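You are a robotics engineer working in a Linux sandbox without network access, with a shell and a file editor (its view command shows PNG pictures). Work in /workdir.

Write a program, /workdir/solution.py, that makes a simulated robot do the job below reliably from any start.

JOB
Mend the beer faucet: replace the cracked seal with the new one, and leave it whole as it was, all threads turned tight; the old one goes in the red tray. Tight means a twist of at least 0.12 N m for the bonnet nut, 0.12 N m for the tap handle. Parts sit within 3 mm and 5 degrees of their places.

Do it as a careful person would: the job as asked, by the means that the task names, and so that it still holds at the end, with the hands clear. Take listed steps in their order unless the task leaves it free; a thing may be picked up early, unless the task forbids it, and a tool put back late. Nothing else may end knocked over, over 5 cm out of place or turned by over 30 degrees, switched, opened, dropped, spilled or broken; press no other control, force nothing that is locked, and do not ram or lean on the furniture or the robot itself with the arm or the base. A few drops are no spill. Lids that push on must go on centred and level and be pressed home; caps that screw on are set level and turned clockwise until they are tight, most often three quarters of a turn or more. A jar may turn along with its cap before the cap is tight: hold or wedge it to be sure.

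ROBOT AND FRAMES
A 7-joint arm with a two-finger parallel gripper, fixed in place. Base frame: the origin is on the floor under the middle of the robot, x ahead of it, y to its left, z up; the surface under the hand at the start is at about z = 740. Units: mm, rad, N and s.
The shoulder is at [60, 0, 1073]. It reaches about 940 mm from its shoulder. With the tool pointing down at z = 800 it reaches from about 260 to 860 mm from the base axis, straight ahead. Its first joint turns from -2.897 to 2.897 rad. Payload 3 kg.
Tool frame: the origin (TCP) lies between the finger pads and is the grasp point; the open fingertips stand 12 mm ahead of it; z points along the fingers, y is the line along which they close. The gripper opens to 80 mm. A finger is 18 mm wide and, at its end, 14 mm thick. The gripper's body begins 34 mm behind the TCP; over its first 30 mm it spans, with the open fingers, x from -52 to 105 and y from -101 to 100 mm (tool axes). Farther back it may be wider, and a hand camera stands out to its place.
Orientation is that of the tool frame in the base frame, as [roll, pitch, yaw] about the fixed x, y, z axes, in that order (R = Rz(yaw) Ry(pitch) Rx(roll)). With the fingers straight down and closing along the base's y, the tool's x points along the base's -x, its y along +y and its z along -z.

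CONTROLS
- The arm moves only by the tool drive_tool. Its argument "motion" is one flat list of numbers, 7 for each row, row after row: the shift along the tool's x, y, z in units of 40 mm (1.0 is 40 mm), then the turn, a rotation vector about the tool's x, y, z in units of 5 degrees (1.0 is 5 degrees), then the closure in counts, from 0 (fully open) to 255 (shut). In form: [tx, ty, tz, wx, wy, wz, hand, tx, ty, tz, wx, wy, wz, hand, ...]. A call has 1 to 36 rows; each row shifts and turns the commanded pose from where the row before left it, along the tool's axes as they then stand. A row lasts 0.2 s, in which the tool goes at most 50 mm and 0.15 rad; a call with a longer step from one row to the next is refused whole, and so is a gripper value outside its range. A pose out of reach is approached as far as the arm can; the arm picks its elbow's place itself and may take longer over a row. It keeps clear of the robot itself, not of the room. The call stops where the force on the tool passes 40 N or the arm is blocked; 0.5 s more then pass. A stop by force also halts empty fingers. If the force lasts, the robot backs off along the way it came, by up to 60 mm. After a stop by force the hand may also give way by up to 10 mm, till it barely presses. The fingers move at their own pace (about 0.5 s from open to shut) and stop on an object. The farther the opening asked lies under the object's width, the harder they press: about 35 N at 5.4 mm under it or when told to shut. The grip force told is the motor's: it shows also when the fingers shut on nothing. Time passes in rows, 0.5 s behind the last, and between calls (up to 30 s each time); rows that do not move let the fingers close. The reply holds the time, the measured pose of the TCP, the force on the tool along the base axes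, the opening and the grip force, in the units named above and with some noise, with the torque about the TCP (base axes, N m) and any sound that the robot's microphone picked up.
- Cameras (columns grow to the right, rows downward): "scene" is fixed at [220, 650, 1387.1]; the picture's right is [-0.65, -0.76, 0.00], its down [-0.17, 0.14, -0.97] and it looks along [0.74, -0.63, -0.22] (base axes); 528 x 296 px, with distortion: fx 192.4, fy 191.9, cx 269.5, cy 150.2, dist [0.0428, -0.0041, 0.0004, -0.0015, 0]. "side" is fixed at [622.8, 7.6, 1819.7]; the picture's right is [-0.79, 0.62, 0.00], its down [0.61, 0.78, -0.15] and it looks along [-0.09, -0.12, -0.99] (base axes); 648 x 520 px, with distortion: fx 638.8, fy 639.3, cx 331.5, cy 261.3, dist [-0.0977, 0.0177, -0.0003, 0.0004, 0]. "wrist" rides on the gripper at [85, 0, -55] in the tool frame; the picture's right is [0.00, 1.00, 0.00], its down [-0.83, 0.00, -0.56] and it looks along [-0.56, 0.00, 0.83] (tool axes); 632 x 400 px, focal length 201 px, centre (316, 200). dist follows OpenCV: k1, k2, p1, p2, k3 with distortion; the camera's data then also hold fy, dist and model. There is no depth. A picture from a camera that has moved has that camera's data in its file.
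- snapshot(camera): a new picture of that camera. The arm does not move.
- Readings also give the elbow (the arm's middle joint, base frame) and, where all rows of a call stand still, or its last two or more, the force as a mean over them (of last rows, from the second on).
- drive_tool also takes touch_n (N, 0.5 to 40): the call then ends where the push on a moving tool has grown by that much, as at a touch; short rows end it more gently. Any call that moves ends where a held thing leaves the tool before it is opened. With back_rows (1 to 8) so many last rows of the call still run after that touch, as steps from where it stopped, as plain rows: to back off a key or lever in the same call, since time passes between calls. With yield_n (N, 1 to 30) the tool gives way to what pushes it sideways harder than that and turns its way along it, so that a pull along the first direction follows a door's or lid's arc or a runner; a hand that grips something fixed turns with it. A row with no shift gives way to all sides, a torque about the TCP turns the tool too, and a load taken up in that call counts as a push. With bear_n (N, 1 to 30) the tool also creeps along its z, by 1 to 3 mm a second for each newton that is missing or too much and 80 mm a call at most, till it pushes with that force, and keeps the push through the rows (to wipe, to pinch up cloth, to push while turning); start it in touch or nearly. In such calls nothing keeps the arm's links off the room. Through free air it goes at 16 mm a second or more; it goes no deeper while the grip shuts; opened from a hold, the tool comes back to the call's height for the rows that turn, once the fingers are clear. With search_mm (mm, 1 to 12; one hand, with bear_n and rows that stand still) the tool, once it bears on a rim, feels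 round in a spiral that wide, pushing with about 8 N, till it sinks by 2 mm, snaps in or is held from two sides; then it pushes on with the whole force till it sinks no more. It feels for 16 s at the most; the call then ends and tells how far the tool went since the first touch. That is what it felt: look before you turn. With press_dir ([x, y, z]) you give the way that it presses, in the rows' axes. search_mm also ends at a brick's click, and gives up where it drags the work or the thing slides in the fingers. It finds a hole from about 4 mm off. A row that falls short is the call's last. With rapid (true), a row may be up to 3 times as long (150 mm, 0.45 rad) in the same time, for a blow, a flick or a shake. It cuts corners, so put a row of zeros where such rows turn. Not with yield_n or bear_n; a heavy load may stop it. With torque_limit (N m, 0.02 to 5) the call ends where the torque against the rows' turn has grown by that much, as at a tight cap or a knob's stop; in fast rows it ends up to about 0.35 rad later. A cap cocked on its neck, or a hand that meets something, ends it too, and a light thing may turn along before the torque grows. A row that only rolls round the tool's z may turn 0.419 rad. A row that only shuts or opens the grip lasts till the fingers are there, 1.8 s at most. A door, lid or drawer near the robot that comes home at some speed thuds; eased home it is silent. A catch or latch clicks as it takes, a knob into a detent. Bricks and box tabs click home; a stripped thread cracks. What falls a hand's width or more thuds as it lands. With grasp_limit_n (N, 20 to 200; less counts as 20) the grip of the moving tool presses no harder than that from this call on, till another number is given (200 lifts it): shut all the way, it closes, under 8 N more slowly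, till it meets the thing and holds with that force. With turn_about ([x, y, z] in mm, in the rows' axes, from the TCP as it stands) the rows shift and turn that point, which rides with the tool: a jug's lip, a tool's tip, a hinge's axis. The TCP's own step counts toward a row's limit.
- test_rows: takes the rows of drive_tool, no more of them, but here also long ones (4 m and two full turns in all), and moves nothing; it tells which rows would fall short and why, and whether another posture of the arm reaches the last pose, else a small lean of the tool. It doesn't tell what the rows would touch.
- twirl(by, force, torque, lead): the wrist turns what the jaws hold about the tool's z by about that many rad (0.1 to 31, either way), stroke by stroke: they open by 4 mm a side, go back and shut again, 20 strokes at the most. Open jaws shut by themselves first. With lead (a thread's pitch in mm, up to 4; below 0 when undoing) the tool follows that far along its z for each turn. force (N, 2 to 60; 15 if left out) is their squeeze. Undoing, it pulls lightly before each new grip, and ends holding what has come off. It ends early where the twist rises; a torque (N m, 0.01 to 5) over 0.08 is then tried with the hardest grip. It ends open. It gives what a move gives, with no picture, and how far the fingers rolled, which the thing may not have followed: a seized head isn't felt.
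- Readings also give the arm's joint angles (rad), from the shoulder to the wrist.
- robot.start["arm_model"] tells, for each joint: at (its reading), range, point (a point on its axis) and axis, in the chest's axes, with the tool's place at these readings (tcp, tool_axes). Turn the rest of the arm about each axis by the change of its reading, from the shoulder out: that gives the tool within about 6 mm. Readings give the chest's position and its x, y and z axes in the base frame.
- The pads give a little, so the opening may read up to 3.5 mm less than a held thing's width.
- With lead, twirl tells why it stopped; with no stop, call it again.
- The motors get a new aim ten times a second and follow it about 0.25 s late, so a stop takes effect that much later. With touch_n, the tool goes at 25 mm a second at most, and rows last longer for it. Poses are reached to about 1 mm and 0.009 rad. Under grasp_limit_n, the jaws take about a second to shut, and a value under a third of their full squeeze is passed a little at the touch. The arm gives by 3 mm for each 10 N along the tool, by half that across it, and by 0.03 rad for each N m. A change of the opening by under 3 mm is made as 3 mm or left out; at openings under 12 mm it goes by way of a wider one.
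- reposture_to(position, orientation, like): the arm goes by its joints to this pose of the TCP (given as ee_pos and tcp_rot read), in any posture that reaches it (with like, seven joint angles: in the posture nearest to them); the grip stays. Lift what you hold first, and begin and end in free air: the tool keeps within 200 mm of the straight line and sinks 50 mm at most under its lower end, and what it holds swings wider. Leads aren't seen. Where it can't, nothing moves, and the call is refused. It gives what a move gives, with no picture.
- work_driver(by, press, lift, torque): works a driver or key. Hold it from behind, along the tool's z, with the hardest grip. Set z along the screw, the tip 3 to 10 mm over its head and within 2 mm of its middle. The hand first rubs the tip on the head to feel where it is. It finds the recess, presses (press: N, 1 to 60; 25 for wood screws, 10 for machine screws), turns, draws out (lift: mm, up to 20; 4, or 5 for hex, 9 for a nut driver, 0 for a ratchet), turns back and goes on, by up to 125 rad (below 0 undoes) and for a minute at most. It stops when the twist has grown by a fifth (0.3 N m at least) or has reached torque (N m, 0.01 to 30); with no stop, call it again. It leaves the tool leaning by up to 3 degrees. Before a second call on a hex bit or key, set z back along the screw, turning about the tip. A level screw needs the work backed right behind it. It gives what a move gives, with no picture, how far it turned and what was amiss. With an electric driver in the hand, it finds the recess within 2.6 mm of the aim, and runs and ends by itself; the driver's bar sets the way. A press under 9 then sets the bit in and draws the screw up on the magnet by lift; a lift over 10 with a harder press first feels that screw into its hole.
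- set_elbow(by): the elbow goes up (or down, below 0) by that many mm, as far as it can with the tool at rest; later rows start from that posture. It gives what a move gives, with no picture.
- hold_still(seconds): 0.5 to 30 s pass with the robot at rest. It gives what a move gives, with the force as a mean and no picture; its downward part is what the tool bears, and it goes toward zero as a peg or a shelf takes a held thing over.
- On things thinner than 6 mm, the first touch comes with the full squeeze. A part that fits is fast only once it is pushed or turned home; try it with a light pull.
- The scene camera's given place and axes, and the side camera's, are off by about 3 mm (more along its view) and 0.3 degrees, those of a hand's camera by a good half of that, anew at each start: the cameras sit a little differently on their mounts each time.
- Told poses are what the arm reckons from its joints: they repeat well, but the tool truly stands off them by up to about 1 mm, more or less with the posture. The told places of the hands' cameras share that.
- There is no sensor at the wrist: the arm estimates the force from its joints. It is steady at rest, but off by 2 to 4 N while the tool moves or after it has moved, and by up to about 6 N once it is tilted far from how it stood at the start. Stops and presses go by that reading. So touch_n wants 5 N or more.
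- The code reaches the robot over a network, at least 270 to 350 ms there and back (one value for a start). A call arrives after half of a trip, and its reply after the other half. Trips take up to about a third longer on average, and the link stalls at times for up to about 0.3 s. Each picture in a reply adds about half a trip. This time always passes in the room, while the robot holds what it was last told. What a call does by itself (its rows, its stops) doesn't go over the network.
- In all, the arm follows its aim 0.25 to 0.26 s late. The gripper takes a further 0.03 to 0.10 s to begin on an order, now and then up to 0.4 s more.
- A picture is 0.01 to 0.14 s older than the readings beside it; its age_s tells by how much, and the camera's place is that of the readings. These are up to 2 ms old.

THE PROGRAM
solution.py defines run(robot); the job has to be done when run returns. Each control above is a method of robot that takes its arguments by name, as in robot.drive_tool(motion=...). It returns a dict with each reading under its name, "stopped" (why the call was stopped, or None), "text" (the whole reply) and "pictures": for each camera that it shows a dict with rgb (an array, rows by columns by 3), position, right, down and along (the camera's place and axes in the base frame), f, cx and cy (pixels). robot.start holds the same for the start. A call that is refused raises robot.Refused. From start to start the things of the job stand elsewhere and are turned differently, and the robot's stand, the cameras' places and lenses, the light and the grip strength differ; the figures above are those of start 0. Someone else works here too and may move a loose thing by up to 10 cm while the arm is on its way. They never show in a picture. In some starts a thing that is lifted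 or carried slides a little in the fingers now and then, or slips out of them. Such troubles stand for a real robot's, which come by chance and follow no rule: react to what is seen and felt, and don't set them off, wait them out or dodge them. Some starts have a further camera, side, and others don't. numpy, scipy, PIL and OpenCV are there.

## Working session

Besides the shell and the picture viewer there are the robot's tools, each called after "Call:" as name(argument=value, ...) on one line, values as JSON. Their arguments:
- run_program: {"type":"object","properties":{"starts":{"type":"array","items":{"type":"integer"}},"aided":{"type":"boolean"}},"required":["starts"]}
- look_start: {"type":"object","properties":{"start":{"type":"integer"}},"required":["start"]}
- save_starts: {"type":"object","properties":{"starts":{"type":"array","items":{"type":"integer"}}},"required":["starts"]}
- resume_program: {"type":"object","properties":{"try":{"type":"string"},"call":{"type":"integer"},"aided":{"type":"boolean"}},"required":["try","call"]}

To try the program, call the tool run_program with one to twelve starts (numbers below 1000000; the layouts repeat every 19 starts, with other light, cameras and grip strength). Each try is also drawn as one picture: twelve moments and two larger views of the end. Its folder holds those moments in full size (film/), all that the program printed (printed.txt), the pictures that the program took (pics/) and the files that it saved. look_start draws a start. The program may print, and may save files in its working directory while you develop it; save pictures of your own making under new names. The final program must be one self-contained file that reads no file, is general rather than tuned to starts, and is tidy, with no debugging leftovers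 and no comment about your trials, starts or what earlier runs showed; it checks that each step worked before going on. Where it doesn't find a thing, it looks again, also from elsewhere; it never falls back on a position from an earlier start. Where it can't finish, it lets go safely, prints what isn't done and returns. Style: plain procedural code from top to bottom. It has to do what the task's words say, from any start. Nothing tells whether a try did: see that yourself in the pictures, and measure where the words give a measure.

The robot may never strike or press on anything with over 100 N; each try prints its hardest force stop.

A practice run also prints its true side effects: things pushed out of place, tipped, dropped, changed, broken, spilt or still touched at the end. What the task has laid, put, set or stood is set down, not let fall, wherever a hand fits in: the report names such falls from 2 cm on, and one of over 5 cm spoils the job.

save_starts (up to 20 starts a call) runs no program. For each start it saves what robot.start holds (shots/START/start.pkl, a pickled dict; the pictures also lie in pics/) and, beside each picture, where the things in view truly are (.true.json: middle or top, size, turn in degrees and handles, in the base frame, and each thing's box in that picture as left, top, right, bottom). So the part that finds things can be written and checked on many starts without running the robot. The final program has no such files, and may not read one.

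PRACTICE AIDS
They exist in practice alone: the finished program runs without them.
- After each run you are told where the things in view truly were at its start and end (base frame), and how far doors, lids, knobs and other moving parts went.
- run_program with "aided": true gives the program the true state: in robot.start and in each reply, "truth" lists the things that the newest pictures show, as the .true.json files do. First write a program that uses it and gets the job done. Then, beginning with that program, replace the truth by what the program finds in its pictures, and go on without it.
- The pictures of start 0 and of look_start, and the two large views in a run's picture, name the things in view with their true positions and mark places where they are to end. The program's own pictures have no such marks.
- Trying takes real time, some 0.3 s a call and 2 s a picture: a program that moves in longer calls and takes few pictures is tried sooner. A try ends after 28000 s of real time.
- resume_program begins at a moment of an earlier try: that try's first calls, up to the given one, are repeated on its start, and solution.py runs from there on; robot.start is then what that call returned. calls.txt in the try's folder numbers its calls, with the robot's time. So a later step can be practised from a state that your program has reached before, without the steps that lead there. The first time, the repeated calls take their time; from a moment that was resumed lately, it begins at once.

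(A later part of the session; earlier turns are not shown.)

```bash
cd /workdir && cat dev.py | sed -n 421,900p
```

```text
def update_ground(bot, view):
    ground, seen = ground_in(view)
    fresh = seen & (apart(CELLS, view.position) < 260)
    bot.ground[fresh] = ground[fresh]


def sizes(mask):
    """For each element of the mask, the size of the patch that it belongs to."""
    labels, _ = ndimage.label(mask)
    return np.bincount(labels.ravel())[labels] * mask


def largest(mask):
    size = sizes(mask)
    return mask & (size == size.max())


def room(mask):
    """For each cell of the ground map, the distance to the nearest cell of the mask."""
    return cv2.distanceTransform(np.uint8(~mask), cv2.DIST_L2, cv2.DIST_MASK_PRECISE) * CELL


def convex(mask):
    filled = np.zeros(mask.shape, np.uint8)
    if mask.any():
        cv2.fillConvexPoly(filled, cv2.convexHull(cv2.findNonZero(mask.astype(np.uint8))), 1)
    return filled > 0


def blobs(bot, view, part):
    """Places on the bench where a patch of the part's colour and size lies."""
    pixels = np.stack(np.indices(view.clear.shape)[::-1], -1).astype(float)
    heights = ndimage.maximum_filter(relief(bot, part), 3)
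    free = view.clear.copy()
    for height in range(30, 200, 10):
        free &= heights[cell_of(onto_plane(view, pixels, BENCH + height))] < height
    raised = heights[cell_of(onto_plane(view, pixels, BENCH + 10))] >= 12
    floor = (view.ground != OTHER) | raised
    mask = sizes(~ndimage.binary_closing(getattr(view, part.colour) & free, iterations=2)) < 400
    if part is not HANDLE:
        mask &= bot.bench[cell_of(onto_plane(view, pixels, BENCH))]
    if part is NUT:
        mask &= ~raised
    labels, _ = ndimage.label(ndimage.binary_opening(mask, iterations=part.width // 9))
    off_bench = room(bot.bench)
    places = []
    for label, box in enumerate(ndimage.find_objects(labels), 1):
        box = tuple(slice(max(s.start - 7, 0), s.stop + 7) for s in box)
        patch = labels[box] == label
        p = onto_plane(view, pixels[box][patch].mean(0), BENCH + 0.6 * part.height)
        ray = p - view.position
        area = patch.sum() * (ray @ view.axes[2]) ** 3 / np.linalg.norm(ray) / view.f ** 2
        if part.area[0] < area < part.area[1] and off_bench[cell_of(p)] < 30 and 270 < radius(p) < 860:
            around = ndimage.binary_dilation(patch, iterations=6) & ~ndimage.binary_dilation(patch, iterations=3)
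            if np.mean(floor[box][around]) > 0.4:
                places.append(at(p, BENCH))
                log("  blob", part.name, p, area, np.mean(floor[box][around]))  #DEV
    return places


# ---------------------------------------------------------------- finding the work

def leave_start(bot):
    """Brings the hand to a first vantage point, over the stand's mast if that is in the way."""
    bot.opening = 80
    side = float(np.clip(bearing(bot.p), -1.2, 1.2))
    for detour in [[]] + OVER_MAST:
        p, R, head = bot.p, bot.R, wrap(heading(bot.R), bearing(bot.p) - bot.roll)
        legs = []
        for angle, r, z, goal, lean in detour + [(side, 500, 1190, side, -0.2)]:
            legs.append((p, R, head, polar(angle, r, z), facing(goal, lean), goal))
            p, R, head = legs[-1][3:]
        rows = [one for leg in legs for one in path(bot, *leg, 35.0, 36 // len(legs))]
        if "would fall short" not in bot.robot.test_rows(motion=[float(x) for one in rows for x in one]):
            log("route", len(detour) and OVER_MAST.index(detour) + 1)  #DEV
            for leg in legs:
                drive(bot, path(bot, bot.p, bot.R, wrap(heading(bot.R), leg[2]), *leg[3:], 35.0))
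            return
    raise Trouble("there is no way from the start to the bench")


def survey(bot, middle):
    """Three views from high over the bench."""
    bot.opening = 80
    rise(bot, HIGH)
    views = []
    for angle in np.minimum(middle + np.array([0.33, 0, -0.33]), 1.7):
        move(bot, polar(angle, 590, 1130), facing(angle, -0.3))
        views.append(look(bot, "survey"))
    return views


def map_bench(bot, views):
    votes = np.array([ground_in(view)[0] for view in views])
    bot.ground = np.array([(votes == label).sum(0) * (label != OTHER) for label in range(4)]).argmax(0)
    agreed = (votes != OTHER).sum(0) >= 2
    bot.bench = convex(largest(ndimage.binary_opening(ndimage.binary_closing(agreed), iterations=4)))


def spot_handle(bot, views):
    """Where a black upright of the handle's size stands at the faucet's height, or None."""
    feet = CELLS[bot.bench] + (HANDLE.seat - BENCH) * UP
    core = feet[:, None] + np.arange(24, 72, 6)[:, None] * UP
    scores = []
    for view in views:
        toward = feet - view.position
        aside = 21 * unit(np.arctan2(toward[:, 1], toward[:, 0]) + np.pi / 2)[:, None]
        black = (view.black & view.clear).astype(float)
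        inner, left, right = (read(black, project(view, core + d)).mean(1) for d in (0, aside, -aside))
        scores.append(inner - (left + right) / 2)
    score = np.sum(scores, 0)
    log("  handle score", score.max() if len(score) else None)  #DEV
    return feet[score.argmax()] if len(feet) and score.max() > 1.2 else None


def centre_on_handle(bot, foot):
    """Views the handle from three sides, which gives both its axis and the camera's offset."""
    move(bot, at(foot, HIGH + 40), facing(bearing(foot)))
    foot, match = fit(look(bot, "above"), HANDLE, foot, 16)
    if match < 0.6:
        return False
    equations, readings = [], []
    for turn in (2.9, 1.35, -0.2):
        move(bot, foot + (HANDLE.height + HOVER) * UP, facing(bearing(foot) + turn))
        found, match = fit(look(bot, "ring"), HANDLE, foot)
        if match < 0.6:
            return False
        equations.append(np.hstack([np.eye(2), bot.R[:2, :2]]))
        readings.append(found[:2])
    equations, readings = np.vstack(equations), np.hstack(readings)
    solution = np.linalg.lstsq(equations, readings, rcond=None)[0]
    say("ring", solution, np.abs(equations @ solution - readings).max())  #DEV
    if np.abs(equations @ solution - readings).max() > 1.0:
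        return False
    bot.axis, bot.lens = at(solution, 0), bot.lens + at(solution[2:], 0)
    return True


def find_front(bot):
    """The heading from which the faucet is seen side on, spout to the left, by the edges of its plate."""
    half, start, end, _ = FAUCET[0]
    heads = np.radians(np.arange(360))
    scores = 0
    for margin in (-8, -4, 4, 8):
        edge = [(-half - margin, y, 0) for y in np.linspace(start, end, 30)]
        edge += [(x, y, 0) for x in np.linspace(-half, half, 15) for y in (start - margin, end + margin)]
        points = bot.axis + np.array(edge) @ spin(-heads[:, None] * UP)
        scores = scores + np.sign(margin) * (bot.ground[cell_of(points)] != OTHER).mean(1)
    return wrap(heads[scores.argmax()], bearing(bot.axis))


def find_faucet(bot):
    leave_start(bot)
    first = bearing(bot.p)
    for angle in np.clip(first + np.array([0, -0.8, 0.5, -1.6, 0]), -2.0, 1.7):
        move(bot, polar(angle, 500, 1190), facing(angle, -0.2))
        bot.bench_colour = None
        view = look(bot, "first")
        bare = (ground_in(view)[0] == BARE) & (radius(CELLS) > 250) & (radius(CELLS) < 1000)
        bare = largest(ndimage.binary_opening(ndimage.binary_closing(bare), iterations=6))
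        if bare.sum() * CELL ** 2 < 200 ** 2:
            continue
        pixels = project(view, CELLS[bare])
        bot.bench_colour = np.median(read(view.hue, pixels, 0)), np.median(read(view.sat, pixels, 0))
        views = survey(bot, bearing(CELLS[convex(bare)].mean(0)))
        map_bench(bot, views)
        foot = spot_handle(bot, views)
        if foot is not None and centre_on_handle(bot, foot):
            views = survey(bot, bearing(bot.axis) - 0.08)
            map_bench(bot, views)
            bot.front = find_front(bot)
            log("front", bot.front - bearing(bot.axis))  #DEV
            seals = [p for view in views for p in blobs(bot, view, NEW_SEAL)]
            if seals:
                bot.places[NEW_SEAL.name] = seals[len(seals) // 2]
            return
        rise(bot, 1130)
    raise Trouble("the faucet was not found")


def sight_stem(bot):
    """Measures the bare stem's place anew, since the faucet stands loose and shifts a little.

    Its top may glare, so only its sides are trusted, and three lines of sight are crossed."""
    bot.opening = 80
    for lost in (False, False, True, False):
        if lost:
            transit(bot, at(bot.axis, HIGH), facing(bot.front))
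            bot.axis = at(fit(look(bot, "stem wide"), STEM, at(bot.axis, STEM_TOP), 110)[0], 0)
        normals, offsets = [], []
        for turn in (-0.5, 0.55, 0):
            transit(bot, at(bot.axis, STEM_TOP + TIP + 6), facing(bot.front + turn))
            view = look(bot, "stem")
            found, match = fit(view, STEM, at(bot.axis, STEM_TOP), 8)
            across = np.cross(UP, found - view.position)[:2] / apart(found, view.position)
            if match > 0.5:
                normals.append(across)
                offsets.append(across @ found[:2])
        if len(normals) > 1:
            axis = at(np.linalg.lstsq(normals, offsets, rcond=None)[0], 0)
            say("axis", axis - bot.axis, len(normals), np.abs(normals @ axis[:2] - offsets).max())  #DEV
            if np.abs(normals @ axis[:2] - offsets).max() < 0.6:
                shift, bot.axis = apart(axis, bot.axis), axis
                if shift < (5 if len(normals) == 3 else 1.5):
                    return
    raise Trouble("the faucet's stem was not found")


# ---------------------------------------------------------------- room on the bench

def relief(bot, without):
    """Heights over the bench of all that stands on it, without one of the loose parts."""
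    ahead, left = ((CELLS - bot.axis) @ unit(bot.front + turn) for turn in (0, np.pi / 2))
    faucet = np.max([height * ((np.abs(ahead) < half) & (left > start) & (left < end))
                     for half, start, end, height in FAUCET], 0)
    heights = np.where(faucet > 0, faucet, LEVELS[bot.ground])
    tray = convex(largest((bot.ground == TRAY) & bot.bench))
    heights[tray] = np.where(room(~tray)[tray] < 14, 25, LEVELS[TRAY])
    things = (bot.ground == OTHER) & (room(~bot.bench) > 16) & (room(faucet > 0) > 8) & ~tray
    things = sizes(ndimage.binary_opening(things)) * CELL ** 2 > 3000
    heights[things] = 40
    leaflet = largest(things & behind_faucet(bot, CELLS))
    if leaflet.any():
        depth = ahead - ahead[leaflet].min()
        foot = left[leaflet & (depth < 40)]
        slope = (depth >= 0) & (left >= foot.min()) & (left <= foot.max())
        heights[slope] = 40 * np.ceil(np.clip(depth[slope] / 20, 1, 7))
    for part in (HANDLE, NUT, OLD_SEAL, NEW_SEAL):
        if part is not without and part.name in bot.places:
            heights[apart(CELLS, bot.places[part.name]) < part.width / 2 + 3] += part.height
    return heights


def hand_shape(lean, opening):
    """Points on the underside of the fingers, gripper, camera and wrist, from the TCP, at heading 0."""
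    points = [(x, side * (opening / 2 + y), z) for x in (-9, 9) for side in (-1, 1)
              for y, z in ((0, 7), (14, 7), (26, -22))]
    points += [(x, y, -34) for x in (-28, 0, 28) for y in np.linspace(-101, 101, 15)]
    points += [(x, y, -38) for x in (-52, 50, 70, 88, 105) for y in (-20, 0, 20)]
    points += [55 * unit(angle) + z * UP for angle in np.arange(0, 6.2, 0.35) for z in (-100, -170, -240)]
    return np.array(points) @ facing(0, lean).T


def gauge(bot, part):
    """Gives a function that rates headings for the hand at a place, in all of some poses (height, lean).

    The rating is the gap left to the things round the part, less what strains the arm or has failed."""
    land = relief(bot, part)
    levels = np.unique(land)
    gaps = [np.minimum(room(land >= level), 25) - np.minimum(room(land < level), 50) for level in levels]
    gaps = np.array(gaps + [np.full(land.shape, 25)])

    def rate(place, headings, poses):
        shape = np.vstack([hand_shape(lean, part.width + 18) + height * UP for height, lean in poses])
        points = place[..., None, :] + shape @ spin(-headings[:, None] * UP)
        heights = points[..., 2] - BENCH
        gap = gaps[(np.searchsorted(levels, heights - 3), *cell_of(points))]
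        tips, rest = (np.where(which, gap, 25).min(1) for which in (heights < 25, heights >= 25))
        turns = wrap(headings - bearing(place), 0.9)
        wrists = np.array([radius(place - 210 * np.sin(lean) * unit(headings)) for _, lean in poses])
        strain = 2 * np.abs(turns) + 60 * (np.abs(turns - 1) > 2.4) + 3 * np.maximum(np.abs(wrists - 535) - 225, 0).max(0)
        failed = sum((apart(p, place) < 15) * (np.abs(wrap(headings - tried)) < 0.45) for p, tried in bot.bumps)
        return gap.min(1) + 6 * np.minimum(tips - 7, 0) + 3 * np.minimum(rest - 8, 0) - strain - 60 * failed
    return rate


def levels_round(bot, place, part, distance):
    return relief(bot, part)[cell_of(place + distance * unit(np.linspace(0, 2 * np.pi, 25)))]


def on_ground(bot, place, part):
    """The place at the height of what a part there lies on."""
    around = levels_round(bot, place, part, part.width / 2 + 9)
    return at(place, BENCH + min(np.median(around), FAUCET[0][3]))


def hand_pose(bot, part, place, height, way=None, leans=(0.0, 0.12, 0.24, 0.35)):
    """The heading, lean and offset that keep the hand clearest of what is round a part on the bench.

    For a part that lies along a way, headings that grip it across that way are preferred."""
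    headings = bearing(place) + TURNS if way is None else way + np.arange(0, 6.2, np.pi / 24)
    askew = 0 if way is None else 1.5 * part.height * np.abs(np.sin(headings - way))
    rate = gauge(bot, part)
    choices = [(rating - 50 * lean - 1.6 * abs(offset), head, lean, offset) for lean in leans for offset in (0, -5, 5)
               for rating, head in zip(rate(place + offset * unit(headings), headings, [(height, lean)]) - askew, headings)]
    score, head, lean, offset = max(choices)
    log("  heading", wrap(head - bearing(place), 0.9), lean, offset, score)  #DEV
    return head, lean, offset * unit(head)


def free_places(bot, part, poses):
    """Flat places with room for the hand in the poses, as (place, heading), the safest for the part first."""
    rate = gauge(bot, part)
    flat = np.maximum(room(bot.ground != BARE), room(bot.ground != MATTED)) > 32
    usable = flat & bot.bench & (np.abs(radius(CELLS) - 530) < 210) & (bearing(CELLS) < 1.6)
    spacing = np.minimum(room((bot.ground == TRAY) & bot.bench) + 80, 160)
    for name, place in bot.places.items():
        spacing = np.minimum(spacing, apart(CELLS, place) + (0 if HANDLE.name in (name, part.name) else 70))
    score = spacing + np.minimum(room(~bot.bench), 150) - 0.1 * apart(CELLS, bot.axis)
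    score -= 80 * behind_faucet(bot, CELLS)
    for place in (CELLS + LEVELS[bot.ground, None] * UP)[usable][np.argsort(-score[usable])][::3]:
        ratings = rate(place, bearing(place) + TURNS, poses)
        if ratings.max() > 16:
            yield place, bearing(place) + TURNS[ratings.argmax()]


# ---------------------------------------------------------------- loose parts

def look_down_on(bot, place, tag=""):
    z = OVER_LEAFLET if behind_faucet(bot, place) else carry_height(bot.held) if bot.held else HIGH
    transit(bot, polar(bearing(place), np.clip(radius(place) + (30 if bot.held else 0), 360, 750), z),
            facing(bearing(place)))
    view = look(bot, tag)
    update_ground(bot, view)
    return view


def seek(bot, part, false_leads):
    """Finds a loose part: from over its last place, else from all round the faucet."""
    bot.opening = 80
    last = bot.places.get(part.name, bot.axis - 120 * unit(bot.front))
    around = [bot.axis + r * unit(bot.front + turn)
              for r, turn in ((170, np.pi), (170, 1.9), (170, -1.9), (310, 1.8), (310, -1.8))]
    for place in [last] + around:
        for _ in range(3):
            found = [p for p in blobs(bot, look_down_on(bot, place, "high"), part)
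                     if all(apart(p, lead) > 15 for lead in false_leads)]
            if not found:
                break
            nearest = min(found, key=lambda p: apart(p, last))
            if apart(nearest, place) < 40:
                bot.places[part.name] = nearest
                return on_ground(bot, nearest, part)
            place = nearest
    raise Trouble(f"the {part.name} was not found")


def posture(bot, view, part, guess):
    """How the part rests near the guess: ("upright", "upturned", "lying" or None, its foot, its heading)."""
    foot, match = fit(view, part, guess, 14)
    if match < 0.65 and part is not HANDLE:
        foot, match = fit(view, top_edge(part), guess, 14)
    hole, face = (round_about(view, view.rgb.mean(2), foot + part.height * UP, share * part.width) for share in (0.14, 0.34))
    if match > 0.58 and part is NUT:
        # Its top is plain, while its bore glitters.
        return "upturned" if np.abs(np.diff(np.log(face + 30))).mean() > 0.08 else "upright", foot, None
    if match > 0.58 and (part is HANDLE or hole.mean() < 0.55 * np.median(face)):
        return "upright", foot, None
    foot, way, match = (guess, *knurls(view, guess)) if part is NUT else fit_lying(view, part, guess)
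    if part is not HANDLE and np.cos(way - bot.way) < 0:
        way += np.pi        # its ends look alike, so the way in which it was last tipped decides
    coloured = round_about(view, getattr(view, part.colour), foot + part.width / 2 * UP, part.width / 4).mean()
    return "lying" if match > (0.14 if part is NUT else 0.45) and coloured > 0.25 else None, foot, way


def hover_over(bot, part):
    """Brings the open hand close over the part, standing it up first if it has fallen.

    Gives its foot, the hand's orientation and offset for gripping it, and the last view."""
    false_leads = [place for name, place in bot.places.items() if name != part.name]
    for _ in range(12):
        foot = seek(bot, part, false_leads)
        head, bot.lean, offset = hand_pose(bot, part, foot, part.grip)
        R = facing(head, bot.lean)
        bot.opening = part.width + 22
        above = at(foot - 200 * R[:, 2], bot.p[2])
        move(bot, above, R)
        for _ in range(3):
            approach(bot, foot + part.height * UP - HOVER * R[:, 2], R)
            view = look(bot, "hover")
            state, found, way = posture(bot, view, part, foot)
            log("  posture", state, found, way)  #DEV
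            if state != "upright":
                break
            if apart(found, foot) < 4:
                return found, R, offset, view
            foot = found
        move(bot, above)
        if state in ("upturned", "lying"):
            print(f"The {part.name} has fallen over; standing it up.")
            tip_over(bot, part, on_ground(bot, found, part), way)
            withdraw(bot, HIGH)
        else:
            say("no match at hover", part.name)  #DEV
            false_leads.append(foot)
    raise Trouble(f"the {part.name} does not stand upright")


def pick(bot, part):
    """Takes a part from the bench."""
    foot, R, offset, view = hover_over(bot, part)
    to_grip = offset + part.height / 2 * UP - (part.grip - part.height / 2) * R[:, 2]
    bot.opening = part.width + (16 if part.pitch else 6)
    bot.bumps.append((foot, heading(R)))
    ready = foot + to_grip - (part.height - part.grip + TIP + 5) * (R[:, 2] if part.pitch else -UP)
    approach(bot, ready, R)
    settle(bot, ready, R)
    if not part.pitch:
        # A seal is so flat that the fingertips are first set on the ground beside it.
        lower(bot, BENCH + to_grip[2] - 5, 6, 1)
        level = bot.p[2] + 1.5 - to_grip[2]
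        say("level", part.name, level - foot[2], 0)  #DEV
        if abs(level - foot[2]) > 3:
            foot = onto_plane(view, project(view, foot + part.height * UP), level + part.height)
        foot = at(foot, level)
    else:
        approach(bot, foot + to_grip, R)
    settle(bot, foot + to_grip, R)
    grasp(bot, part)
    bot.bumps.pop()
    bot.in_hand = bot.R.T @ (foot - bot.p) * [1, 0, 1]
    look(bot, "gripped")  #DEV
    move(bot, bot.p + 25 * UP - 40 * at(R[:, 2], 0), step=10)


def set_down(bot, foot, head):
    """Lowers the held part until it stands at the foot given, and lets go of it there."""
    part = bot.held
    R = facing(head, bot.lean)
    goal = foot - R @ bot.in_hand
    slack = 14 + part.height / 3
    transit(bot, at(goal, bot.p[2]), R)
    approach(bot, goal + (slack + 4) * UP, R)
    touched = lower(bot, goal[2] - 8)
    log("  set", part.name, bot.p - goal, touched)  #DEV
    if not touched or bot.p[2] > goal[2] + slack:
        raise Trouble(f"the {part.name} found no footing")
    rise(bot, foot[2] + TIP + 2.2)      # fingertips that rest on the ground would catch as they open
    jaws(bot, part.width + 20)
    bot.places[part.name] = foot


def choose_place(bot, poses):
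    """A free place for the held part, checked from above, and a heading that has room there."""
    bot.places.pop(bot.held.name, None)
    seen = []
    for _ in range(5):
        options = list(islice(free_places(bot, bot.held, poses), 150))
        for place, head in options:
            if any(apart(place, looked_at) < 25 for looked_at in seen):
                log("  spot", place, head - bearing(place))  #DEV
                return place, head
        seen.append(options[0][0] if options else bot.axis + 170 * unit(bot.front + 2 + 0.6 * len(seen)))
        look_down_on(bot, seen[-1], "spot")
    raise Trouble(f"there is no room for the {bot.held.name}")


def park(bot):
    """Stands the held part on a free stretch of the bench."""
    part = bot.held
    place, head = choose_place(bot, [(part.grip, bot.lean), (part.grip, 0.0)])
    set_down(bot, place, head)
    rise(bot, place[2] + part.height + HOVER, 15)
    look(bot, "set")  #DEV


def swing(part, top_ahead):
    """The hand's poses (height, lean) in which it grips a fallen part and lets go of it turned up.

    The handle is swung all the way; a short part falls the rest of the way by itself."""
    grip = part.width / 2 + 7
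    angle = np.pi / 2 if part is HANDLE else FORWARD - BACKWARD
    first, second = (BACKWARD, BACKWARD + angle) if top_ahead else (FORWARD, FORWARD - angle)
    return [(grip, first), (max(0.8 * part.height, grip), second)]


def move_into_open(bot, part, place, way):
    """Lays a fallen part where there is room to tip it over."""
    grip = part.width / 2 + 4
    head, bot.lean, offset = hand_pose(bot, part, place, grip, way)
    top_ahead = way is None or np.cos(head - way) > 0
    R, goal = facing(head, bot.lean), place + offset + grip * UP
    bot.opening = part.width + 16
    move(bot, at(goal - 200 * R[:, 2], bot.p[2]), R)
    bot.bumps.append((place, head))
    approach(bot, goal - 16 * R[:, 2], R)
    if move(bot, goal, step=2, touch_n=7):
        move(bot, bot.p + UP)
```

```bash
cd /workdir && cat dev.py | sed -n 901,1170p
```

```text
    grasp(bot, part, slack=11)
    bot.bumps.pop()
    bot.in_hand = bot.R.T @ (place - bot.p)
    move(bot, bot.p + 25 * UP - 40 * at(R[:, 2], 0), step=10)
    place, head = choose_place(bot, [(grip, bot.lean)] + swing(part, top_ahead))
    set_down(bot, place, head)
    bot.way = head if top_ahead else head + np.pi
    look(bot, "laid")  #DEV


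def tip_over(bot, part, place, way):
    """Turns a fallen part a quarter turn toward upright, or first moves it to where that can be done.

    way is the heading from its foot to its top, or None if it is upside down."""
    rate = gauge(bot, part)
    ahead = bearing(place) + TURNS if way is None else np.array([way])
    choices = [(rating, head, swing(part, top_ahead)) for top_ahead, headings in ((True, ahead), (False, ahead + np.pi))
               for rating, head in zip(rate(place, headings, swing(part, top_ahead)), headings)]
    rating, head, ((grip, first), (height, second)) = max(choices)
    log("  swing", rating, wrap(head - bearing(place), 0.9), first)  #DEV
    if rating < 8 or np.ptp(levels_round(bot, place, part, 26)) or room(~bot.bench)[cell_of(place)] < 55:
        move_into_open(bot, part, place, way)
        return
    bot.opening = part.width + 24
    move(bot, at(place, bot.p[2]), facing(head))
    bot.bumps.append((place, head))
    approach(bot, place + 90 * UP, facing(head))
    approach(bot, place + (grip + 25) * UP, facing(head, first))
    approach(bot, place + grip * UP, facing(head, first))
    grasp(bot, part)
    bot.bumps.pop()
    look(bot, "leaned")  #DEV
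    rise(bot, place[2] + height + 20)
    move(bot, bot.p, facing(head, second))
    look(bot, "swung")  #DEV
    lower(bot, place[2] + grip - 12)
    jaws(bot, part.width + 24)
    look(bot, "tipped")  #DEV
    bot.way = head + np.pi * (second < first)


def tray_middle(bot):
    """The middle of the red tray's floor as the ground map has it, or None."""
    tray = convex(largest(ndimage.binary_closing((bot.ground == TRAY) & bot.bench)))
    return at(CELLS[tray].mean(0), BENCH + LEVELS[TRAY]) if 75 ** 2 < tray.sum() * CELL ** 2 < 150 ** 2 else None


def find_tray(bot):
    middle = tray_middle(bot)
    for turn in (np.pi, -2.0, 2.0, np.pi, -1.6, 1.6):
        place = bot.axis + 220 * unit(bot.front + turn) if middle is None else middle
        look_down_on(bot, place, "tray")
        middle = tray_middle(bot)
        if middle is not None and apart(middle, place) < 25:
            return middle
    raise Trouble("the red tray was not found")


# ---------------------------------------------------------------- work on the faucet

def sight_handle(bot):
    """Measures the faucet's place anew by the handle, and tells whether the handle is on it."""
    bot.opening = 80
    transit(bot, at(bot.axis, HANDLE.seat + HANDLE.height + HOVER), facing(bot.front))
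    found, match = fit(look(bot, "handle"), HANDLE, at(bot.axis, HANDLE.seat))
    if match > 0.6:
        # A handle that sits high seems shifted along the view, so only the sideways part counts.
        bot.axis = bot.axis + bot.R[:, 1] * [1, 1, 0] * ((found - bot.axis) * [1, 1, 0] @ bot.R[:, 1])
    return match > 0.35


def feel_top(bot, part, force=6):
    """The height of the part's top on the faucet, by the fingertips; None if it is not there."""
    if not (part is HANDLE and sight_handle(bot)):
        sight_stem(bot)
        if part is HANDLE:
            return None
    top = part.seat + part.height + TIP
    bot.opening = 13
    settle(bot, at(bot.axis, max(top + 19, STEM_TOP + TIP + 4)), facing(bot.front))
    lower(bot, top + 4, 8, 3)
    if not lower(bot, top - 4, force, 0.8):
        return None
    height = bot.p[2] - TIP
    move(bot, at(bot.axis, bot.p[2] + 6))
    say("top", part.name, height - part.seat - part.height)  #DEV
    return height


def unscrew(bot, part, top):
    """Turns the part left, stroke by stroke, until it follows a lift. Gives how high it came."""
    for _ in range(18):
        jaws(bot, part.width + 16)
        drive(bot, roll_rows(bot, ROLL_RIGHT))
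        settle(bot, at(bot.axis, top - part.height + part.grip), facing(heading(bot.R)))
        grasp(bot, part)
        start = bot.roll
        drive(bot, roll_rows(bot, ROLL_LEFT))
        top += part.pitch * (start - bot.roll) / (2 * np.pi)
        before = bot.p[2]
        drive(bot, [row(bot, (0, 0, -2))] * 2)
        log("  stroke", top, "rise", bot.p[2] - before)  #DEV
        if bot.p[2] - before > 2.0:
            return top
        drive(bot, [row(bot, (0, 0, 4))])
    raise Trouble(f"the {part.name} does not come off")


def screw(bot, part, travel):
    """Turns the part right, stroke by stroke, until the torque stops two strokes in a row."""
    stopped_before = False
    while travel > -3 * part.pitch:
        jaws(bot, part.width + 14)
        drive(bot, roll_rows(bot, ROLL_LEFT))
        move(bot, at(bot.axis, part.seat + part.grip + max(travel, 0)), facing(heading(bot.R)))
        grasp(bot, part)
        drive(bot, [row(bot, (0, 0, 1))])
        start = bot.roll
        stopped = drive(bot, roll_rows(bot, ROLL_RIGHT), torque_limit=0.3 if travel > -0.5 else 0.24)
        travel -= part.pitch * max(bot.roll - start, 0.3) / (2 * np.pi)
        log("  stroke", travel, stopped)  #DEV
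        if stopped and stopped_before and bot.roll - start < 0.8:
            say("tight", part.name, travel)  #DEV
            return
        stopped_before = stopped
    raise Trouble(f"the {part.name} does not turn tight")


def take_off(bot, part, top):
    """Frees the part whose top was felt at that height, and lifts it off the stem."""
    bot.tops.setdefault(part.seat, top)
    if part.pitch:
        bot.travel.setdefault(part.name, unscrew(bot, part, top) - bot.tops[part.seat])
    else:
        jaws(bot, part.width + 18)
        settle(bot, at(bot.axis, max(top - part.height, part.seat) + part.grip), facing(bot.front))
        grasp(bot, part)
    bot.in_hand, bot.lean = part.grip * UP, 0.0
    rise(bot, carry_height(part), 7)


def slide_on(bot, part):
    """Lowers the held part over the stem as far as it goes without turning."""
    R = facing(bearing(bot.axis) if bot.lean else bot.front, bot.lean)
    over = at(bot.axis, STEM_TOP) - R @ bot.in_hand
    depth = STEM_TOP - part.seat - bot.travel.get(part.name, 0)
    move(bot, at(bot.p - 80 * at(bot.R[:, 2], 0), carry_height(part)))
    transit(bot, at(over, carry_height(part)), R)
    look(bot, "over stem")  #DEV
    for _ in range(3):
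        if not lower(bot, over[2] + 9, 8, 3):
            settle(bot, over + 9 * UP, R)
            for searches in range(2):
                touched = lower(bot, over[2] - depth - 7, 7)
                say("slide", part.name, bot.p[2] - over[2] + depth, touched)  #DEV
                if touched and bot.p[2] < over[2] - depth + 0.38 * depth + 1:
                    return
                if not touched or searches or bot.p[2] > over[2] + 4:
                    break
                drive(bot, [row(bot)] * 10, bear_n=8, search_mm=5, press_dir=list(-bot.R[2]))
        # It may have slid down in the fingers: setting its rim on the stem's top tells how far.
        rise(bot, max(bot.p[2] + depth, over[2]) + 5, 7)
        move(bot, at(over + part.rim * unit(heading(R)), bot.p[2]))
        if lower(bot, over[2] - 5, 6):
            say("slid", part.name, bot.p[2] - over[2])  #DEV
            over[2] = bot.p[2]
            bot.in_hand = R.T @ (at(bot.axis, STEM_TOP) - over)
        rise(bot, over[2] + 12, 7)
        move(bot, at(over, bot.p[2]))
    raise Trouble(f"the {part.name} does not go onto the stem")


# ---------------------------------------------------------------- the job

def remove(bot, part):
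    top = feel_top(bot, part)
    if top is not None:
        take_off(bot, part, top)
        if part.pitch:
            park(bot)
    elif part.seat not in bot.tops:
        raise Trouble(f"the {part.name} was not felt on the faucet")
    elif part.pitch:
        hover_over(bot, part)       # it has slipped out on the way, so see that it stands on the bench


def lay_in_tray(bot, part):
    if bot.held is None:
        pick(bot, part)
    middle = find_tray(bot)
    set_down(bot, middle, hand_pose(bot, part, middle, part.grip, leans=[bot.lean])[0])
    rise(bot, BENCH + 110)
    if fit(look(bot, "in tray"), part, middle, 25)[1] < 0.6:
        raise Trouble(f"the {part.name} was not seen in the tray")


def put_on(bot, part):
    top = feel_top(bot, part)
    if top is None:
        pick(bot, part)
        slide_on(bot, part)
        del bot.places[part.name]
    if part.pitch:
        screw(bot, part, bot.travel[part.name] if top is None else top - bot.tops[part.seat])
    jaws(bot, part.width + 18)
    top = feel_top(bot, part)
    if top is not None and top > bot.tops[part.seat] + 1.5 and not part.pitch:
        feel_top(bot, part, force=20)
        top = feel_top(bot, part)
    if top is None:
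        raise Trouble(f"the {part.name} is not on the faucet")
    if top > bot.tops[part.seat] + 1.5:
        take_off(bot, part, top)
        raise Trouble(f"the {part.name} did not go all the way home")


def clear_hand(bot):
    """Empties the hand and takes it up: a loose part is stood on the bench, a fast one let go."""
    if bot.in_hand is not None:
        rise(bot, carry_height(bot.held), 10)
        park(bot)
    elif bot.p[2] < HIGH:
        jaws(bot, min(bot.width + 16, 80))
    withdraw(bot, HIGH)


def attempt(bot, words, step, arguments):
    """Tries a step up to five times, with the hand cleared after each failure."""
    for failures in range(6):
        try:
            if failures:
                clear_hand(bot)
            if failures < 5:
                step(bot, *arguments)
                return True
        except (Trouble, bot.robot.Refused) as trouble:
            print(f"Trying to {words}: {trouble}.")
            log("## TROUBLE", trouble)  #DEV
    return False


def new_bot(robot):
    return Record(robot=robot, opening=80, held=None, in_hand=None, lens=np.zeros(3), bench_colour=None,
                  n=0,  #DEV
                  places={}, tops={}, travel={}, bumps=[], way=0.0)


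def run(robot):
    bot = new_bot(robot)
    note(bot, robot.start)
    steps = [("find the faucet", find_faucet, ()),
             ("take off the tap handle", remove, (HANDLE,)),
             ("take off the bonnet nut", remove, (NUT,)),
             ("take off the cracked seal", remove, (OLD_SEAL,)),
             ("lay the cracked seal in the red tray", lay_in_tray, (OLD_SEAL,)),
             ("fit the new seal", put_on, (NEW_SEAL,)),
             ("screw the bonnet nut tight", put_on, (NUT,)),
             ("screw the tap handle tight", put_on, (HANDLE,))]
    undone = []
    for number, (words, step, arguments) in enumerate(steps):
        if not attempt(bot, words, step, arguments):
            undone.append(words)
            if step is not lay_in_tray:
                undone += [later for later, _, _ in steps[number + 1:]]
                break
    attempt(bot, "take the hand clear", rise, (HIGH + 60,))
    look(bot, "done")  #DEV
    print("Not done: " + "; ".join(undone) if undone else "The faucet is mended.")
```

```bash
cd /workdir && cat ev14.py; cat tr.sh; cat summ.py; ls runs | tail -20
```

```text
# centring: hover fit error, gripped offset, error over the stem
import glob,re,sys,numpy as np,data
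from dev import *
for r in sorted(sum([glob.glob(a) for a in sys.argv[1:]],[])):
    L=data.load(r); T=open(r+'/trace.txt').read()
    fin=[e['t']['tap handle']['centre'] for e in L if e['tag']=='done' and 'tap handle' in e['t']]
    for i,e in enumerate(L):
        if e['tag']!='over stem' or e['held'] not in e['t']: continue
        g,h=L[i-1],L[i-2]; n=e['held']
        seg=T[T.index(f"LOOK {h['n']} "):]; found=np.array(re.search(r'posture \w+ \[(.*?)\]',seg).group(1).split(),float)
        seg=T[T.index(f"LOOK {e['n']} "):]; seg=seg[:seg.index('LOOK',6)]
        sl=[round(float(x),1) for x in re.findall(r'## slide .* (\S+) \w+',seg)]
        P=[np.array(x.split(','),float) for x in re.findall(r' p\[(.*?)\]',seg)]
        k=[j for j,l in enumerate([l for l in seg.split('\n') if ' p[' in l]) if 'stopped' in l]
        loc=lambda e,d:np.round([d@unit(heading(e['R'])),d@unit(heading(e['R'])+np.pi/2)],1)
        c=lambda e:np.array(e['t'][n]['centre'])
        ax=[x['t']['bonnet nut']['centre'] for x in L[i+1:] if 'bonnet nut' in x['t'] and x['t']['bonnet nut']['centre'][2]>850 and x['held'] is None] or fin
        lean=np.arccos(-e['R'][2,2]); first=P[k[0]] if k else P[-1]
        print(f"{r[5:]:13s}{n[:6]:7s}lean {lean:.2f} turn {wrap(heading(g['R'])-bearing(g['p'])):5.1f} fit err",loc(h,found-c(h)),'in hand',loc(g,c(g)-g['p']),loc(e,c(e)-e['p']),'miss',ax and loc(e,c(e)-e['p']+first-np.array(ax[0])),sl)
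#!/bin/bash
# tr.sh run part : condensed trace
awk '!/^  fit/' runs/$1/trace.txt | python3 -c "
import sys,re
keep=sys.argv[1]
for l in sys.stdin:
    l=re.sub(r'(new seal|tap handle|cracked seal|bonnet nut) \[[^;]*; ?',lambda m:m[0] if keep in m[1] else '',l.rstrip()) if 'LOOK' in l else l.rstrip()
    l=l.replace('stopped in row','S').replace('the force on the tool changed by as much as was asked','touch').replace('the commanded pose','')
    print(l[:135])" $2
import sys, re, glob, json, numpy as np
for d in sorted(sum([glob.glob(a) for a in sys.argv[1:]],[]),key=lambda d:(d.split('_')[0],int(d.split('start')[1]))):
    T=open(d+'/trace.txt').read().split('\n'); o=[]; m={}
    for l in T:
        w=l.split()
        if l.startswith('## top'): o.append('t'+w[-1])
        elif l.startswith('## slide'): o.append(f'S{w[-3][0]}{float(w[-2]):.1f}'+('' if w[-1]=='True' else '!'))
        elif l.startswith('## tight'): o.append(f'T{float(w[-1]):.1f}')
        elif l.startswith('## level'): o.append(f'L{float(w[-2]):.1f}')
        elif l.startswith('## axis'):
            x=[float(a) for a in re.findall(r'-?\d+\.?\d*',l)]
            if np.hypot(*x[:2])>1.5 or x[3]<3 or x[4]>0.4: o.append(f'A{np.hypot(*x[:2]):.1f}/{x[3]:.0f}/{x[4]:.1f}')
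        elif 'it sank and' in l: o.append('srch')
        elif l.startswith('## ring'): o.append('r'+w[-1])
        elif l.startswith('##'): o.append('['+l[3:].replace('TROUBLE the ','').replace('stopped in row','')[:40]+']')
        elif l.startswith('route') and w[1]!='0': o.append('MAST'+w[1])
        elif l.startswith('  fit'): m.setdefault(w[1],[]).append(float(w[-1]))
    ev=[]; last={}; hand={}
    for e in map(json.loads,open(d+'/log.jsonl')):
        for t in e['truth'] or []:
            if 'centre' not in t: continue
            c=np.array(t['centre']); n=t['name']
            if e['held']==n:
                h=np.array(e['R']).T@(c-e['p'])
                if n in hand and (np.linalg.norm(h-hand[n][0])>2.3 or abs(t['tilt']-hand[n][1])>3): ev.append(f"SLID {n} {np.round(h-hand[n][0],1)} tilt {t['tilt']}")
                elif n not in hand and (t['tilt']>3 or abs(h[0])>2.5): ev.append(f"ASKEW {n} {np.round(h,1)} tilt {t['tilt']}")
                hand[n]=(h,t['tilt']); last.pop(n,None)
            else:
                hand.pop(n,None)
                if n in last and np.linalg.norm(c-last[n])>8: ev.append(f"MOVED {n} {np.linalg.norm(c-last[n]):.0f} @{e['n']}{e['tag']} tilt {t.get('tilt')}")
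                last[n]=c
    print(d.split('start')[1],' '.join(o),'| stem',min(m.get('stem',[9])),*ev)
031_start228
032_start228
033_start237
034_start242
035_start228
036_start228
037_start228
038_start228
039_start237
040_start3
041_start3
042_start112
042_start228
042_start229
042_start234
042_start238
042_start241
042_start243
042_start244
042_start245
```

```bash
cd /workdir && python3 ev14.py 'runs/042*'; python3 summ.py 'runs/042_*'
```

```text
042_start112 new se lean 0.00 turn   0.0 fit err [-0.2 -0.1] in hand [0.5 0.2] [0.4 0.4] miss [-0.2  0.6] [-0.6]
042_start112 bonnet lean 0.00 turn  -0.0 fit err [-1.3 -0.7] in hand [1.3 0.1] [ 1.1 -0.2] miss [-0.6  0. ] [-0.6]
042_start112 tap ha lean 0.00 turn  -0.4 fit err [ 0.3 -0.5] in hand [-0.1  0.8] [ 0.3 -0. ] miss [-0.1 -0.1] [0.3]
042_start228 new se lean 0.01 turn   0.3 fit err [-0.1 -0. ] in hand [-0.2 -0.2] [-0.1  0.6] miss [0.1 0.7] [0.2]
042_start228 bonnet lean 0.01 turn   0.0 fit err [-0.1 -0.4] in hand [-0.6  0.8] [-0.8  1. ] miss [-0.7  1.1] [0.1]
042_start228 tap ha lean 0.00 turn  -0.6 fit err [-0.2  0.7] in hand [ 0.3 -0.7] [-0.3 -0.1] miss [-1.3 -0.2] [0.3]
042_start229 new se lean 0.00 turn   0.0 fit err [ 0.5 -0.2] in hand [-0.8 -0.1] [-0.7  0.3] miss [-0.6  0.4] [0.4]
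042_start229 bonnet lean 0.00 turn   0.0 fit err [-0.  -0.3] in hand [-0.2  0.5] [-0.3  0.1] miss [-0.1 -0.3] [2.3]
042_start229 tap ha lean 0.00 turn  -0.0 fit err [-0.8 -0.1] in hand [0.2 0.4] [-0.1  0.6] miss [-0.3  0.4] [0.4]
042_start234 new se lean 0.01 turn   0.0 fit err [0.5 0.3] in hand [-0.7 -0.3] [-0.4 -0.8] miss [-1.   0.4] [-1.0]
042_start234 bonnet lean 0.00 turn   0.5 fit err [-1.1 -0. ] in hand [ 0.5 -1.3] [ 1.2 -0.6] miss [0.7 0.5] [23.6, -0.3]
042_start234 tap ha lean 0.00 turn  -0.3 fit err [-0.2 -0.2] in hand [ 1.1 -0.2] [ 0.6 -1.3] miss [-0.6 -1.1] [0.1]
042_start238 new se lean 0.35 turn   0.0 fit err [ 1.1 -0.3] in hand [9. 0.] [ 7.5 -0.6] miss [ 78.9 -56.7] [43.8, 36.4, 37.3, 2.0]
042_start241 new se lean 0.00 turn   0.7 fit err [-0.3  0.1] in hand [ 0.3 -0.1] [0.3 0.6] miss [-2.3  0.6] [-0.3]
042_start241 bonnet lean 0.00 turn   0.3 fit err [-1.6 -0. ] in hand [ 1.1 -0. ] [ 0.8 -0.3] miss [-0.9 -0.3] [23.9, 0.0]
042_start241 tap ha lean 0.00 turn  -0.1 fit err [-0.3 -0.6] in hand [0.2 0.4] [0.7 0.3] miss [ 0.2 -1.5] [-0.1]
042_start243 new se lean 0.00 turn   0.0 fit err [-0.2 -0.6] in hand [ 0.  -0.3] [-0.1  0.3] miss [-0.2 -0.4] [40.9, -0.0]
042_start243 bonnet lean 0.00 turn   0.0 fit err [-0.1 -0.6] in hand [0.2 0.3] [ 1.  -0.3] miss [ 0.5 -1.1] [23.8, 0.1]
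042_start243 tap ha lean 0.01 turn  -0.6 fit err [-0.4 -0.4] in hand [0.4 0.1] [-0.2  0.2] miss [-1.2  0.4] [0.4]
042_start244 new se lean 0.24 turn   0.0 fit err [ 0.5 -2.1] in hand [1.9 2. ] [2.1 1.2] miss [-1.1 -0.4] [3.2]
042_start244 bonnet lean 0.00 turn   1.3 fit err [-2.3 -0.7] in hand [1.9 1.4] [-0.2  0.6] miss [ 0.  -0.3] [0.1]
042_start244 tap ha lean 0.01 turn  -0.6 fit err [ 0.5 -0.7] in hand [-0.1  0.8] [0.4 0.9] miss [0.5 0.3] [0.4]
042_start245 new se lean 0.01 turn  -0.0 fit err [-0.6  0.8] in hand [ 0.2 -0.1] [ 0.5 -0.1] miss [0.2 0.6] [40.3, -0.7]
042_start245 bonnet lean 0.01 turn  -0.0 fit err [-1.2  1. ] in hand [ 0.4 -0.1] [ 1.1 -0.5] miss [-0.1 -0.2] [-0.0]
042_start245 tap ha lean 0.00 turn  -0.5 fit err [-0.9  0.5] in hand [ 0.6 -0.2] [0.6 0.2] miss [-0.   0.8] [0.4]
112 MAST1 r0.21 t1.1 t0.5 t0.4 L0.5 Ss-0.6 t0.3 Sn-0.6 T0.4 t0.3 Sh0.3 T0.2 t1.1 | stem 0.93
228 r0.07 t1.2 t0.7 t0.7 L0.5 Ss0.2 t0.6 Sn0.1 T0.1 t0.7 Sh0.3 T0.3 t1.3 | stem 0.52
229 r0.18 t1.1 t0.9 t0.4 L0.6 Ss0.4 t0.4 Sn2.3 T0.3 t0.7 Sh0.4 T0.5 t1.5 | stem 0.72 SLID bonnet nut [ 0.1 -0.4  2.8] tilt 0
234 r0.22 t-0.4 t-0.7 t-1.0 L-0.6 Ss-1.0 t-0.9 Sn23.6 srch srch Sn-0.3 T0.3 t-0.6 Sh0.1 T0.1 t-0.3 | stem 0.79
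238 r0.18 t1.1 t0.7 t0.4 L3.1 Ss43.8 srch srch Ss36.4 Ss37.3 srch srch Ss2.0 [new seal is not on the faucet] [new seal was not found] [new seal was not found] [new seal was not found] [new seal was not found] | stem 0.79 ASKEW new seal [-4.6  0.  13.5] tilt 1
241 r0.23 t0.4 t-0.2 t-0.1 L-0.1 Ss-0.3 t-0.3 [no match at hover bonnet nut] Sn23.9 srch srch Sn0.0 T-0.1 A1.5/3/0.3 t-0.3 Sh-0.1 T0.3 t0.3 | stem 0.66 MOVED bonnet nut 74 @39hover tilt 0
243 r0.21 t1.1 A1.7/3/0.0 t0.7 t0.6 L0.8 Ss40.9 srch srch Ss-0.0 t0.6 [STOP 541.1  5: the held thing left the t] [bonnet nut slipped out of the fingers] Sn23.8 srch srch Sn0.1 T0.1 t0.6 Sh0.4 T0.2 t1.2 | stem 0.71 ASKEW bonnet nut [9.7 0.1 3. ] tilt 90 ASKEW bonnet nut [ 4.4 -0.2  3. ] tilt 90 ASKEW bonnet nut [-4.   0.1  4.4] tilt 90 SLID bonnet nut [-0.8 -0.1 -0.1] tilt 21
244 r0.17 t1.0 t0.8 t0.8 L2.5 Ss3.2 t0.5 [no match at hover bonnet nut] Sn0.1 T0.2 t0.5 Sh0.4 T0.1 t1.3 | stem 0.68 MOVED bonnet nut 78 @39hover tilt 0
245 r0.19 t0.9 t0.6 t0.2 L0.4 Ss40.3 srch srch Ss-0.7 t0.2 [STOP 535.6  5: the held thing left the t] [bonnet nut slipped out of the fingers] Sn-0.0 T-0.1 t0.4 Sh0.4 T0.2 t0.9 | stem 0.83 ASKEW bonnet nut [-7.  -0.4  7. ] tilt 180 SLID bonnet nut [ 0.8  0.5 -0.1] tilt 111 ASKEW bonnet nut [-5.   0.3  3.8] tilt 90 SLID bonnet nut [-0.9 -0.3 -0.6] tilt 22
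```

```bash
cd /workdir && ./tr.sh 042_start238 "new" | awk '/over stem/{f=1} f' | head -50
```

```text
  LOOK 31 over stem new seal [175.0, 689.0, 915.0] 1; 
    t488.0 p[173.4, 680.9, 920.2] r[-3.14, 0.347, -1.73] F[0.9, 1.6, 0.2] Tz0.13 w17.0 q7 0.257
    t489.1 p[174.5, 681.4, 920.3] r[-3.14, 0.347, -1.738] F[1.1, 1.3, 0.4] Tz0.1 w17.0 q7 0.267
    t490.1 p[173.4, 681.0, 919.4] r[-3.14, 0.347, -1.737] F[0.8, 1.3, 0.0] Tz0.18 w17.0 q7 0.269
    t491.2 p[173.9, 681.1, 919.9] r[-3.14, 0.347, -1.738] F[1.0, 1.2, -0.1] Tz0.17 w17.0 q7 0.267
    t494.1 p[174.7, 681.6, 911.8] r[-3.14, 0.354, -1.738] F[0.5, 1.1, 0.8] Tz0.24 w17.0 q7 0.278 S 10: touch;  now lies on the row's li
## slide new seal 43.77 True
    t501.4 p[174.0, 684.7, 904.8] r[3.138, 0.358, -1.74] F[0.8, 2.4, 0.4] Tz0.13 w17.0 q7 0.284 S 10: it sank and bears again, or is he
## STOP 501.4 S 10: it sank and bears again, or is held from two sides;  is now the measured one
    t503.1 p[174.1, 685.1, 904.4] r[3.138, 0.358, -1.74] F[0.8, 2.7, 0.0] Tz0.15 w17.0 q7 0.284 S 4: touch;  now lies on the row's line
## slide new seal 36.37 True
    t505.4 p[174.0, 685.1, 951.6] r[3.138, 0.358, -1.74] F[0.8, 2.4, -0.7] Tz0.11 w17.0 q7 0.239
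    t506.5 p[175.0, 687.3, 952.6] r[3.138, 0.36, -1.74] F[0.7, 1.6, -0.2] Tz0.13 w17.0 q7 0.237
    t513.8 p[175.5, 687.5, 904.7] r[3.138, 0.358, -1.74] F[1.4, 1.7, 1.2] Tz0.27 w17.0 q7 0.281
    t515.3 p[174.7, 688.1, 923.0] r[3.138, 0.358, -1.74] F[1.1, 1.0, 0.4] Tz0.13 w17.0 q7 0.267
    t516.4 p[174.5, 680.5, 922.6] r[3.138, 0.359, -1.74] F[-0.3, 1.5, 0.2] Tz0.16 w17.0 q7 0.267
    t517.4 p[174.3, 680.7, 920.6] r[3.138, 0.358, -1.74] F[-0.7, 0.9, -0.2] Tz0.28 w17.0 q7 0.269
    t518.5 p[174.1, 680.7, 919.3] r[-3.141, 0.351, -1.738] F[-0.3, 0.8, -0.4] Tz0.35 w17.0 q7 0.271
    t522.1 p[173.7, 681.6, 905.3] r[-3.141, 0.354, -1.74] F[1.1, 1.3, 1.6] Tz0.33 w17.0 q7 0.288 S 14: touch;  now lies on the row's li
## slide new seal 37.27 True
    t529.6 p[172.6, 688.1, 899.4] r[3.14, 0.352, -1.738] F[1.6, 2.3, -0.3] Tz0.26 w17.0 q7 0.288 S 10: it sank and bears again, or is h
## STOP 529.6 S 10: it sank and bears again, or is held from two sides;  is now the measured one
    t535.3 p[172.3, 688.4, 870.0] r[3.14, 0.352, -1.738] F[0.1, 2.6, 0.7] Tz0.28 w17.0 q7 0.314 S 24: touch;  now lies on the row's lin
## slide new seal 1.97 True
    t536.5 p[172.4, 688.3, 869.9] r[3.14, 0.352, -1.738] F[0.6, 2.2, 0.2] Tz0.29 w36.1 q7 0.316  heard=thud
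    t538.0 p[173.0, 688.4, 915.2] r[3.14, 0.352, -1.737] F[1.0, 1.4, -0.2] Tz0.17 w79.6 q7 0.274
    t541.2 p[173.8, 683.3, 916.9] r[3.136, -0.002, -2.855] F[0.4, 0.2, 0.6] Tz0.17 w79.6 q7 1.196
  LOOK 32 stem new seal [185.0, 740.0, 759.0] 0; 
    t544.2 p[174.0, 683.3, 915.7] r[-3.136, -0.003, -1.806] F[-0.1, -0.5, -0.8] Tz0.21 w79.6 q7 0.229
  LOOK 33 stem new seal [185.0, 740.0, 759.0] 0; 
    t546.4 p[174.5, 683.5, 916.1] r[3.137, 0.002, -2.36] F[0.0, 1.6, -0.3] Tz0.28 w79.6 q7 0.737
  LOOK 34 stem new seal [185.0, 740.0, 759.0] 0; 
## axis [0.13 0.05 0.  ] 3 0.16
    t548.0 p[174.8, 683.6, 913.5] r[-3.142, -0.002, -2.358] F[0.4, 0.5, -0.2] Tz0.24 w64.7 q7 0.737
    t549.0 p[174.5, 683.5, 914.0] r[-3.14, -0.002, -2.356] F[0.7, 0.6, -0.7] Tz0.31 w34.9 q7 0.737
    t552.3 p[174.3, 683.1, 879.5] r[-3.14, -0.002, -2.356] F[1.1, 0.4, 0.3] Tz0.21 w14.7 q7 0.745
    t555.4 p[174.6, 683.5, 871.1] r[-3.14, -0.002, -2.356] F[0.3, 1.2, 0.6] Tz0.06 w14.7 q7 0.749
## TROUBLE the new seal is not on the faucet
    t556.6 p[174.5, 683.7, 870.3] r[-3.14, -0.002, -2.356] F[0.3, 1.3, 0.6] Tz0.12 w30.7 q7 0.749
    t558.7 p[174.9, 683.3, 989.8] r[3.141, -0.002, -2.356] F[0.5, 0.2, -1.8] Tz0.06 w30.7 q7 0.719
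    t560.4 p[174.4, 683.6, 916.0] r[-3.138, 0.005, -2.856] F[0.9, 0.7, -0.3] Tz0.24 w79.8 q7 1.21
  LOOK 35 stem new seal [185.0, 740.0, 759.0] 0; 
    t563.4 p[173.9, 683.3, 916.3] r[-3.142, 0.002, -1.805] F[0.2, 0.6, 0.6] Tz0.22 w79.8 q7 0.232
  LOOK 36 stem new seal [185.0, 740.0, 759.0] 0; 
    t565.8 p[174.3, 683.9, 915.8] r[3.138, 0.002, -2.358] F[0.6, 2.0, 1.4] Tz0.05 w79.8 q7 0.744
  LOOK 37 stem new seal [185.0, 740.0, 759.0] 0; 
## axis [-0.11 -0.38  0.  ] 3 0.0
    t568.0 p[174.4, 682.8, 913.6] r[-3.14, -0.002, -2.356] F[1.1, 1.5, -0.1] Tz0.24 w50.2 q7 0.744
    t571.2 p[174.0, 683.0, 879.3] r[-3.14, -0.002, -2.356] F[-0.7, 0.6, 0.8] Tz0.16 w12.0 q7 0.754
    t574.3 p[174.2, 682.7, 870.6] r[-3.14, -0.002, -2.356] F[0.2, 1.6, 0.2] Tz0.15 w12.0 q7 0.757
```

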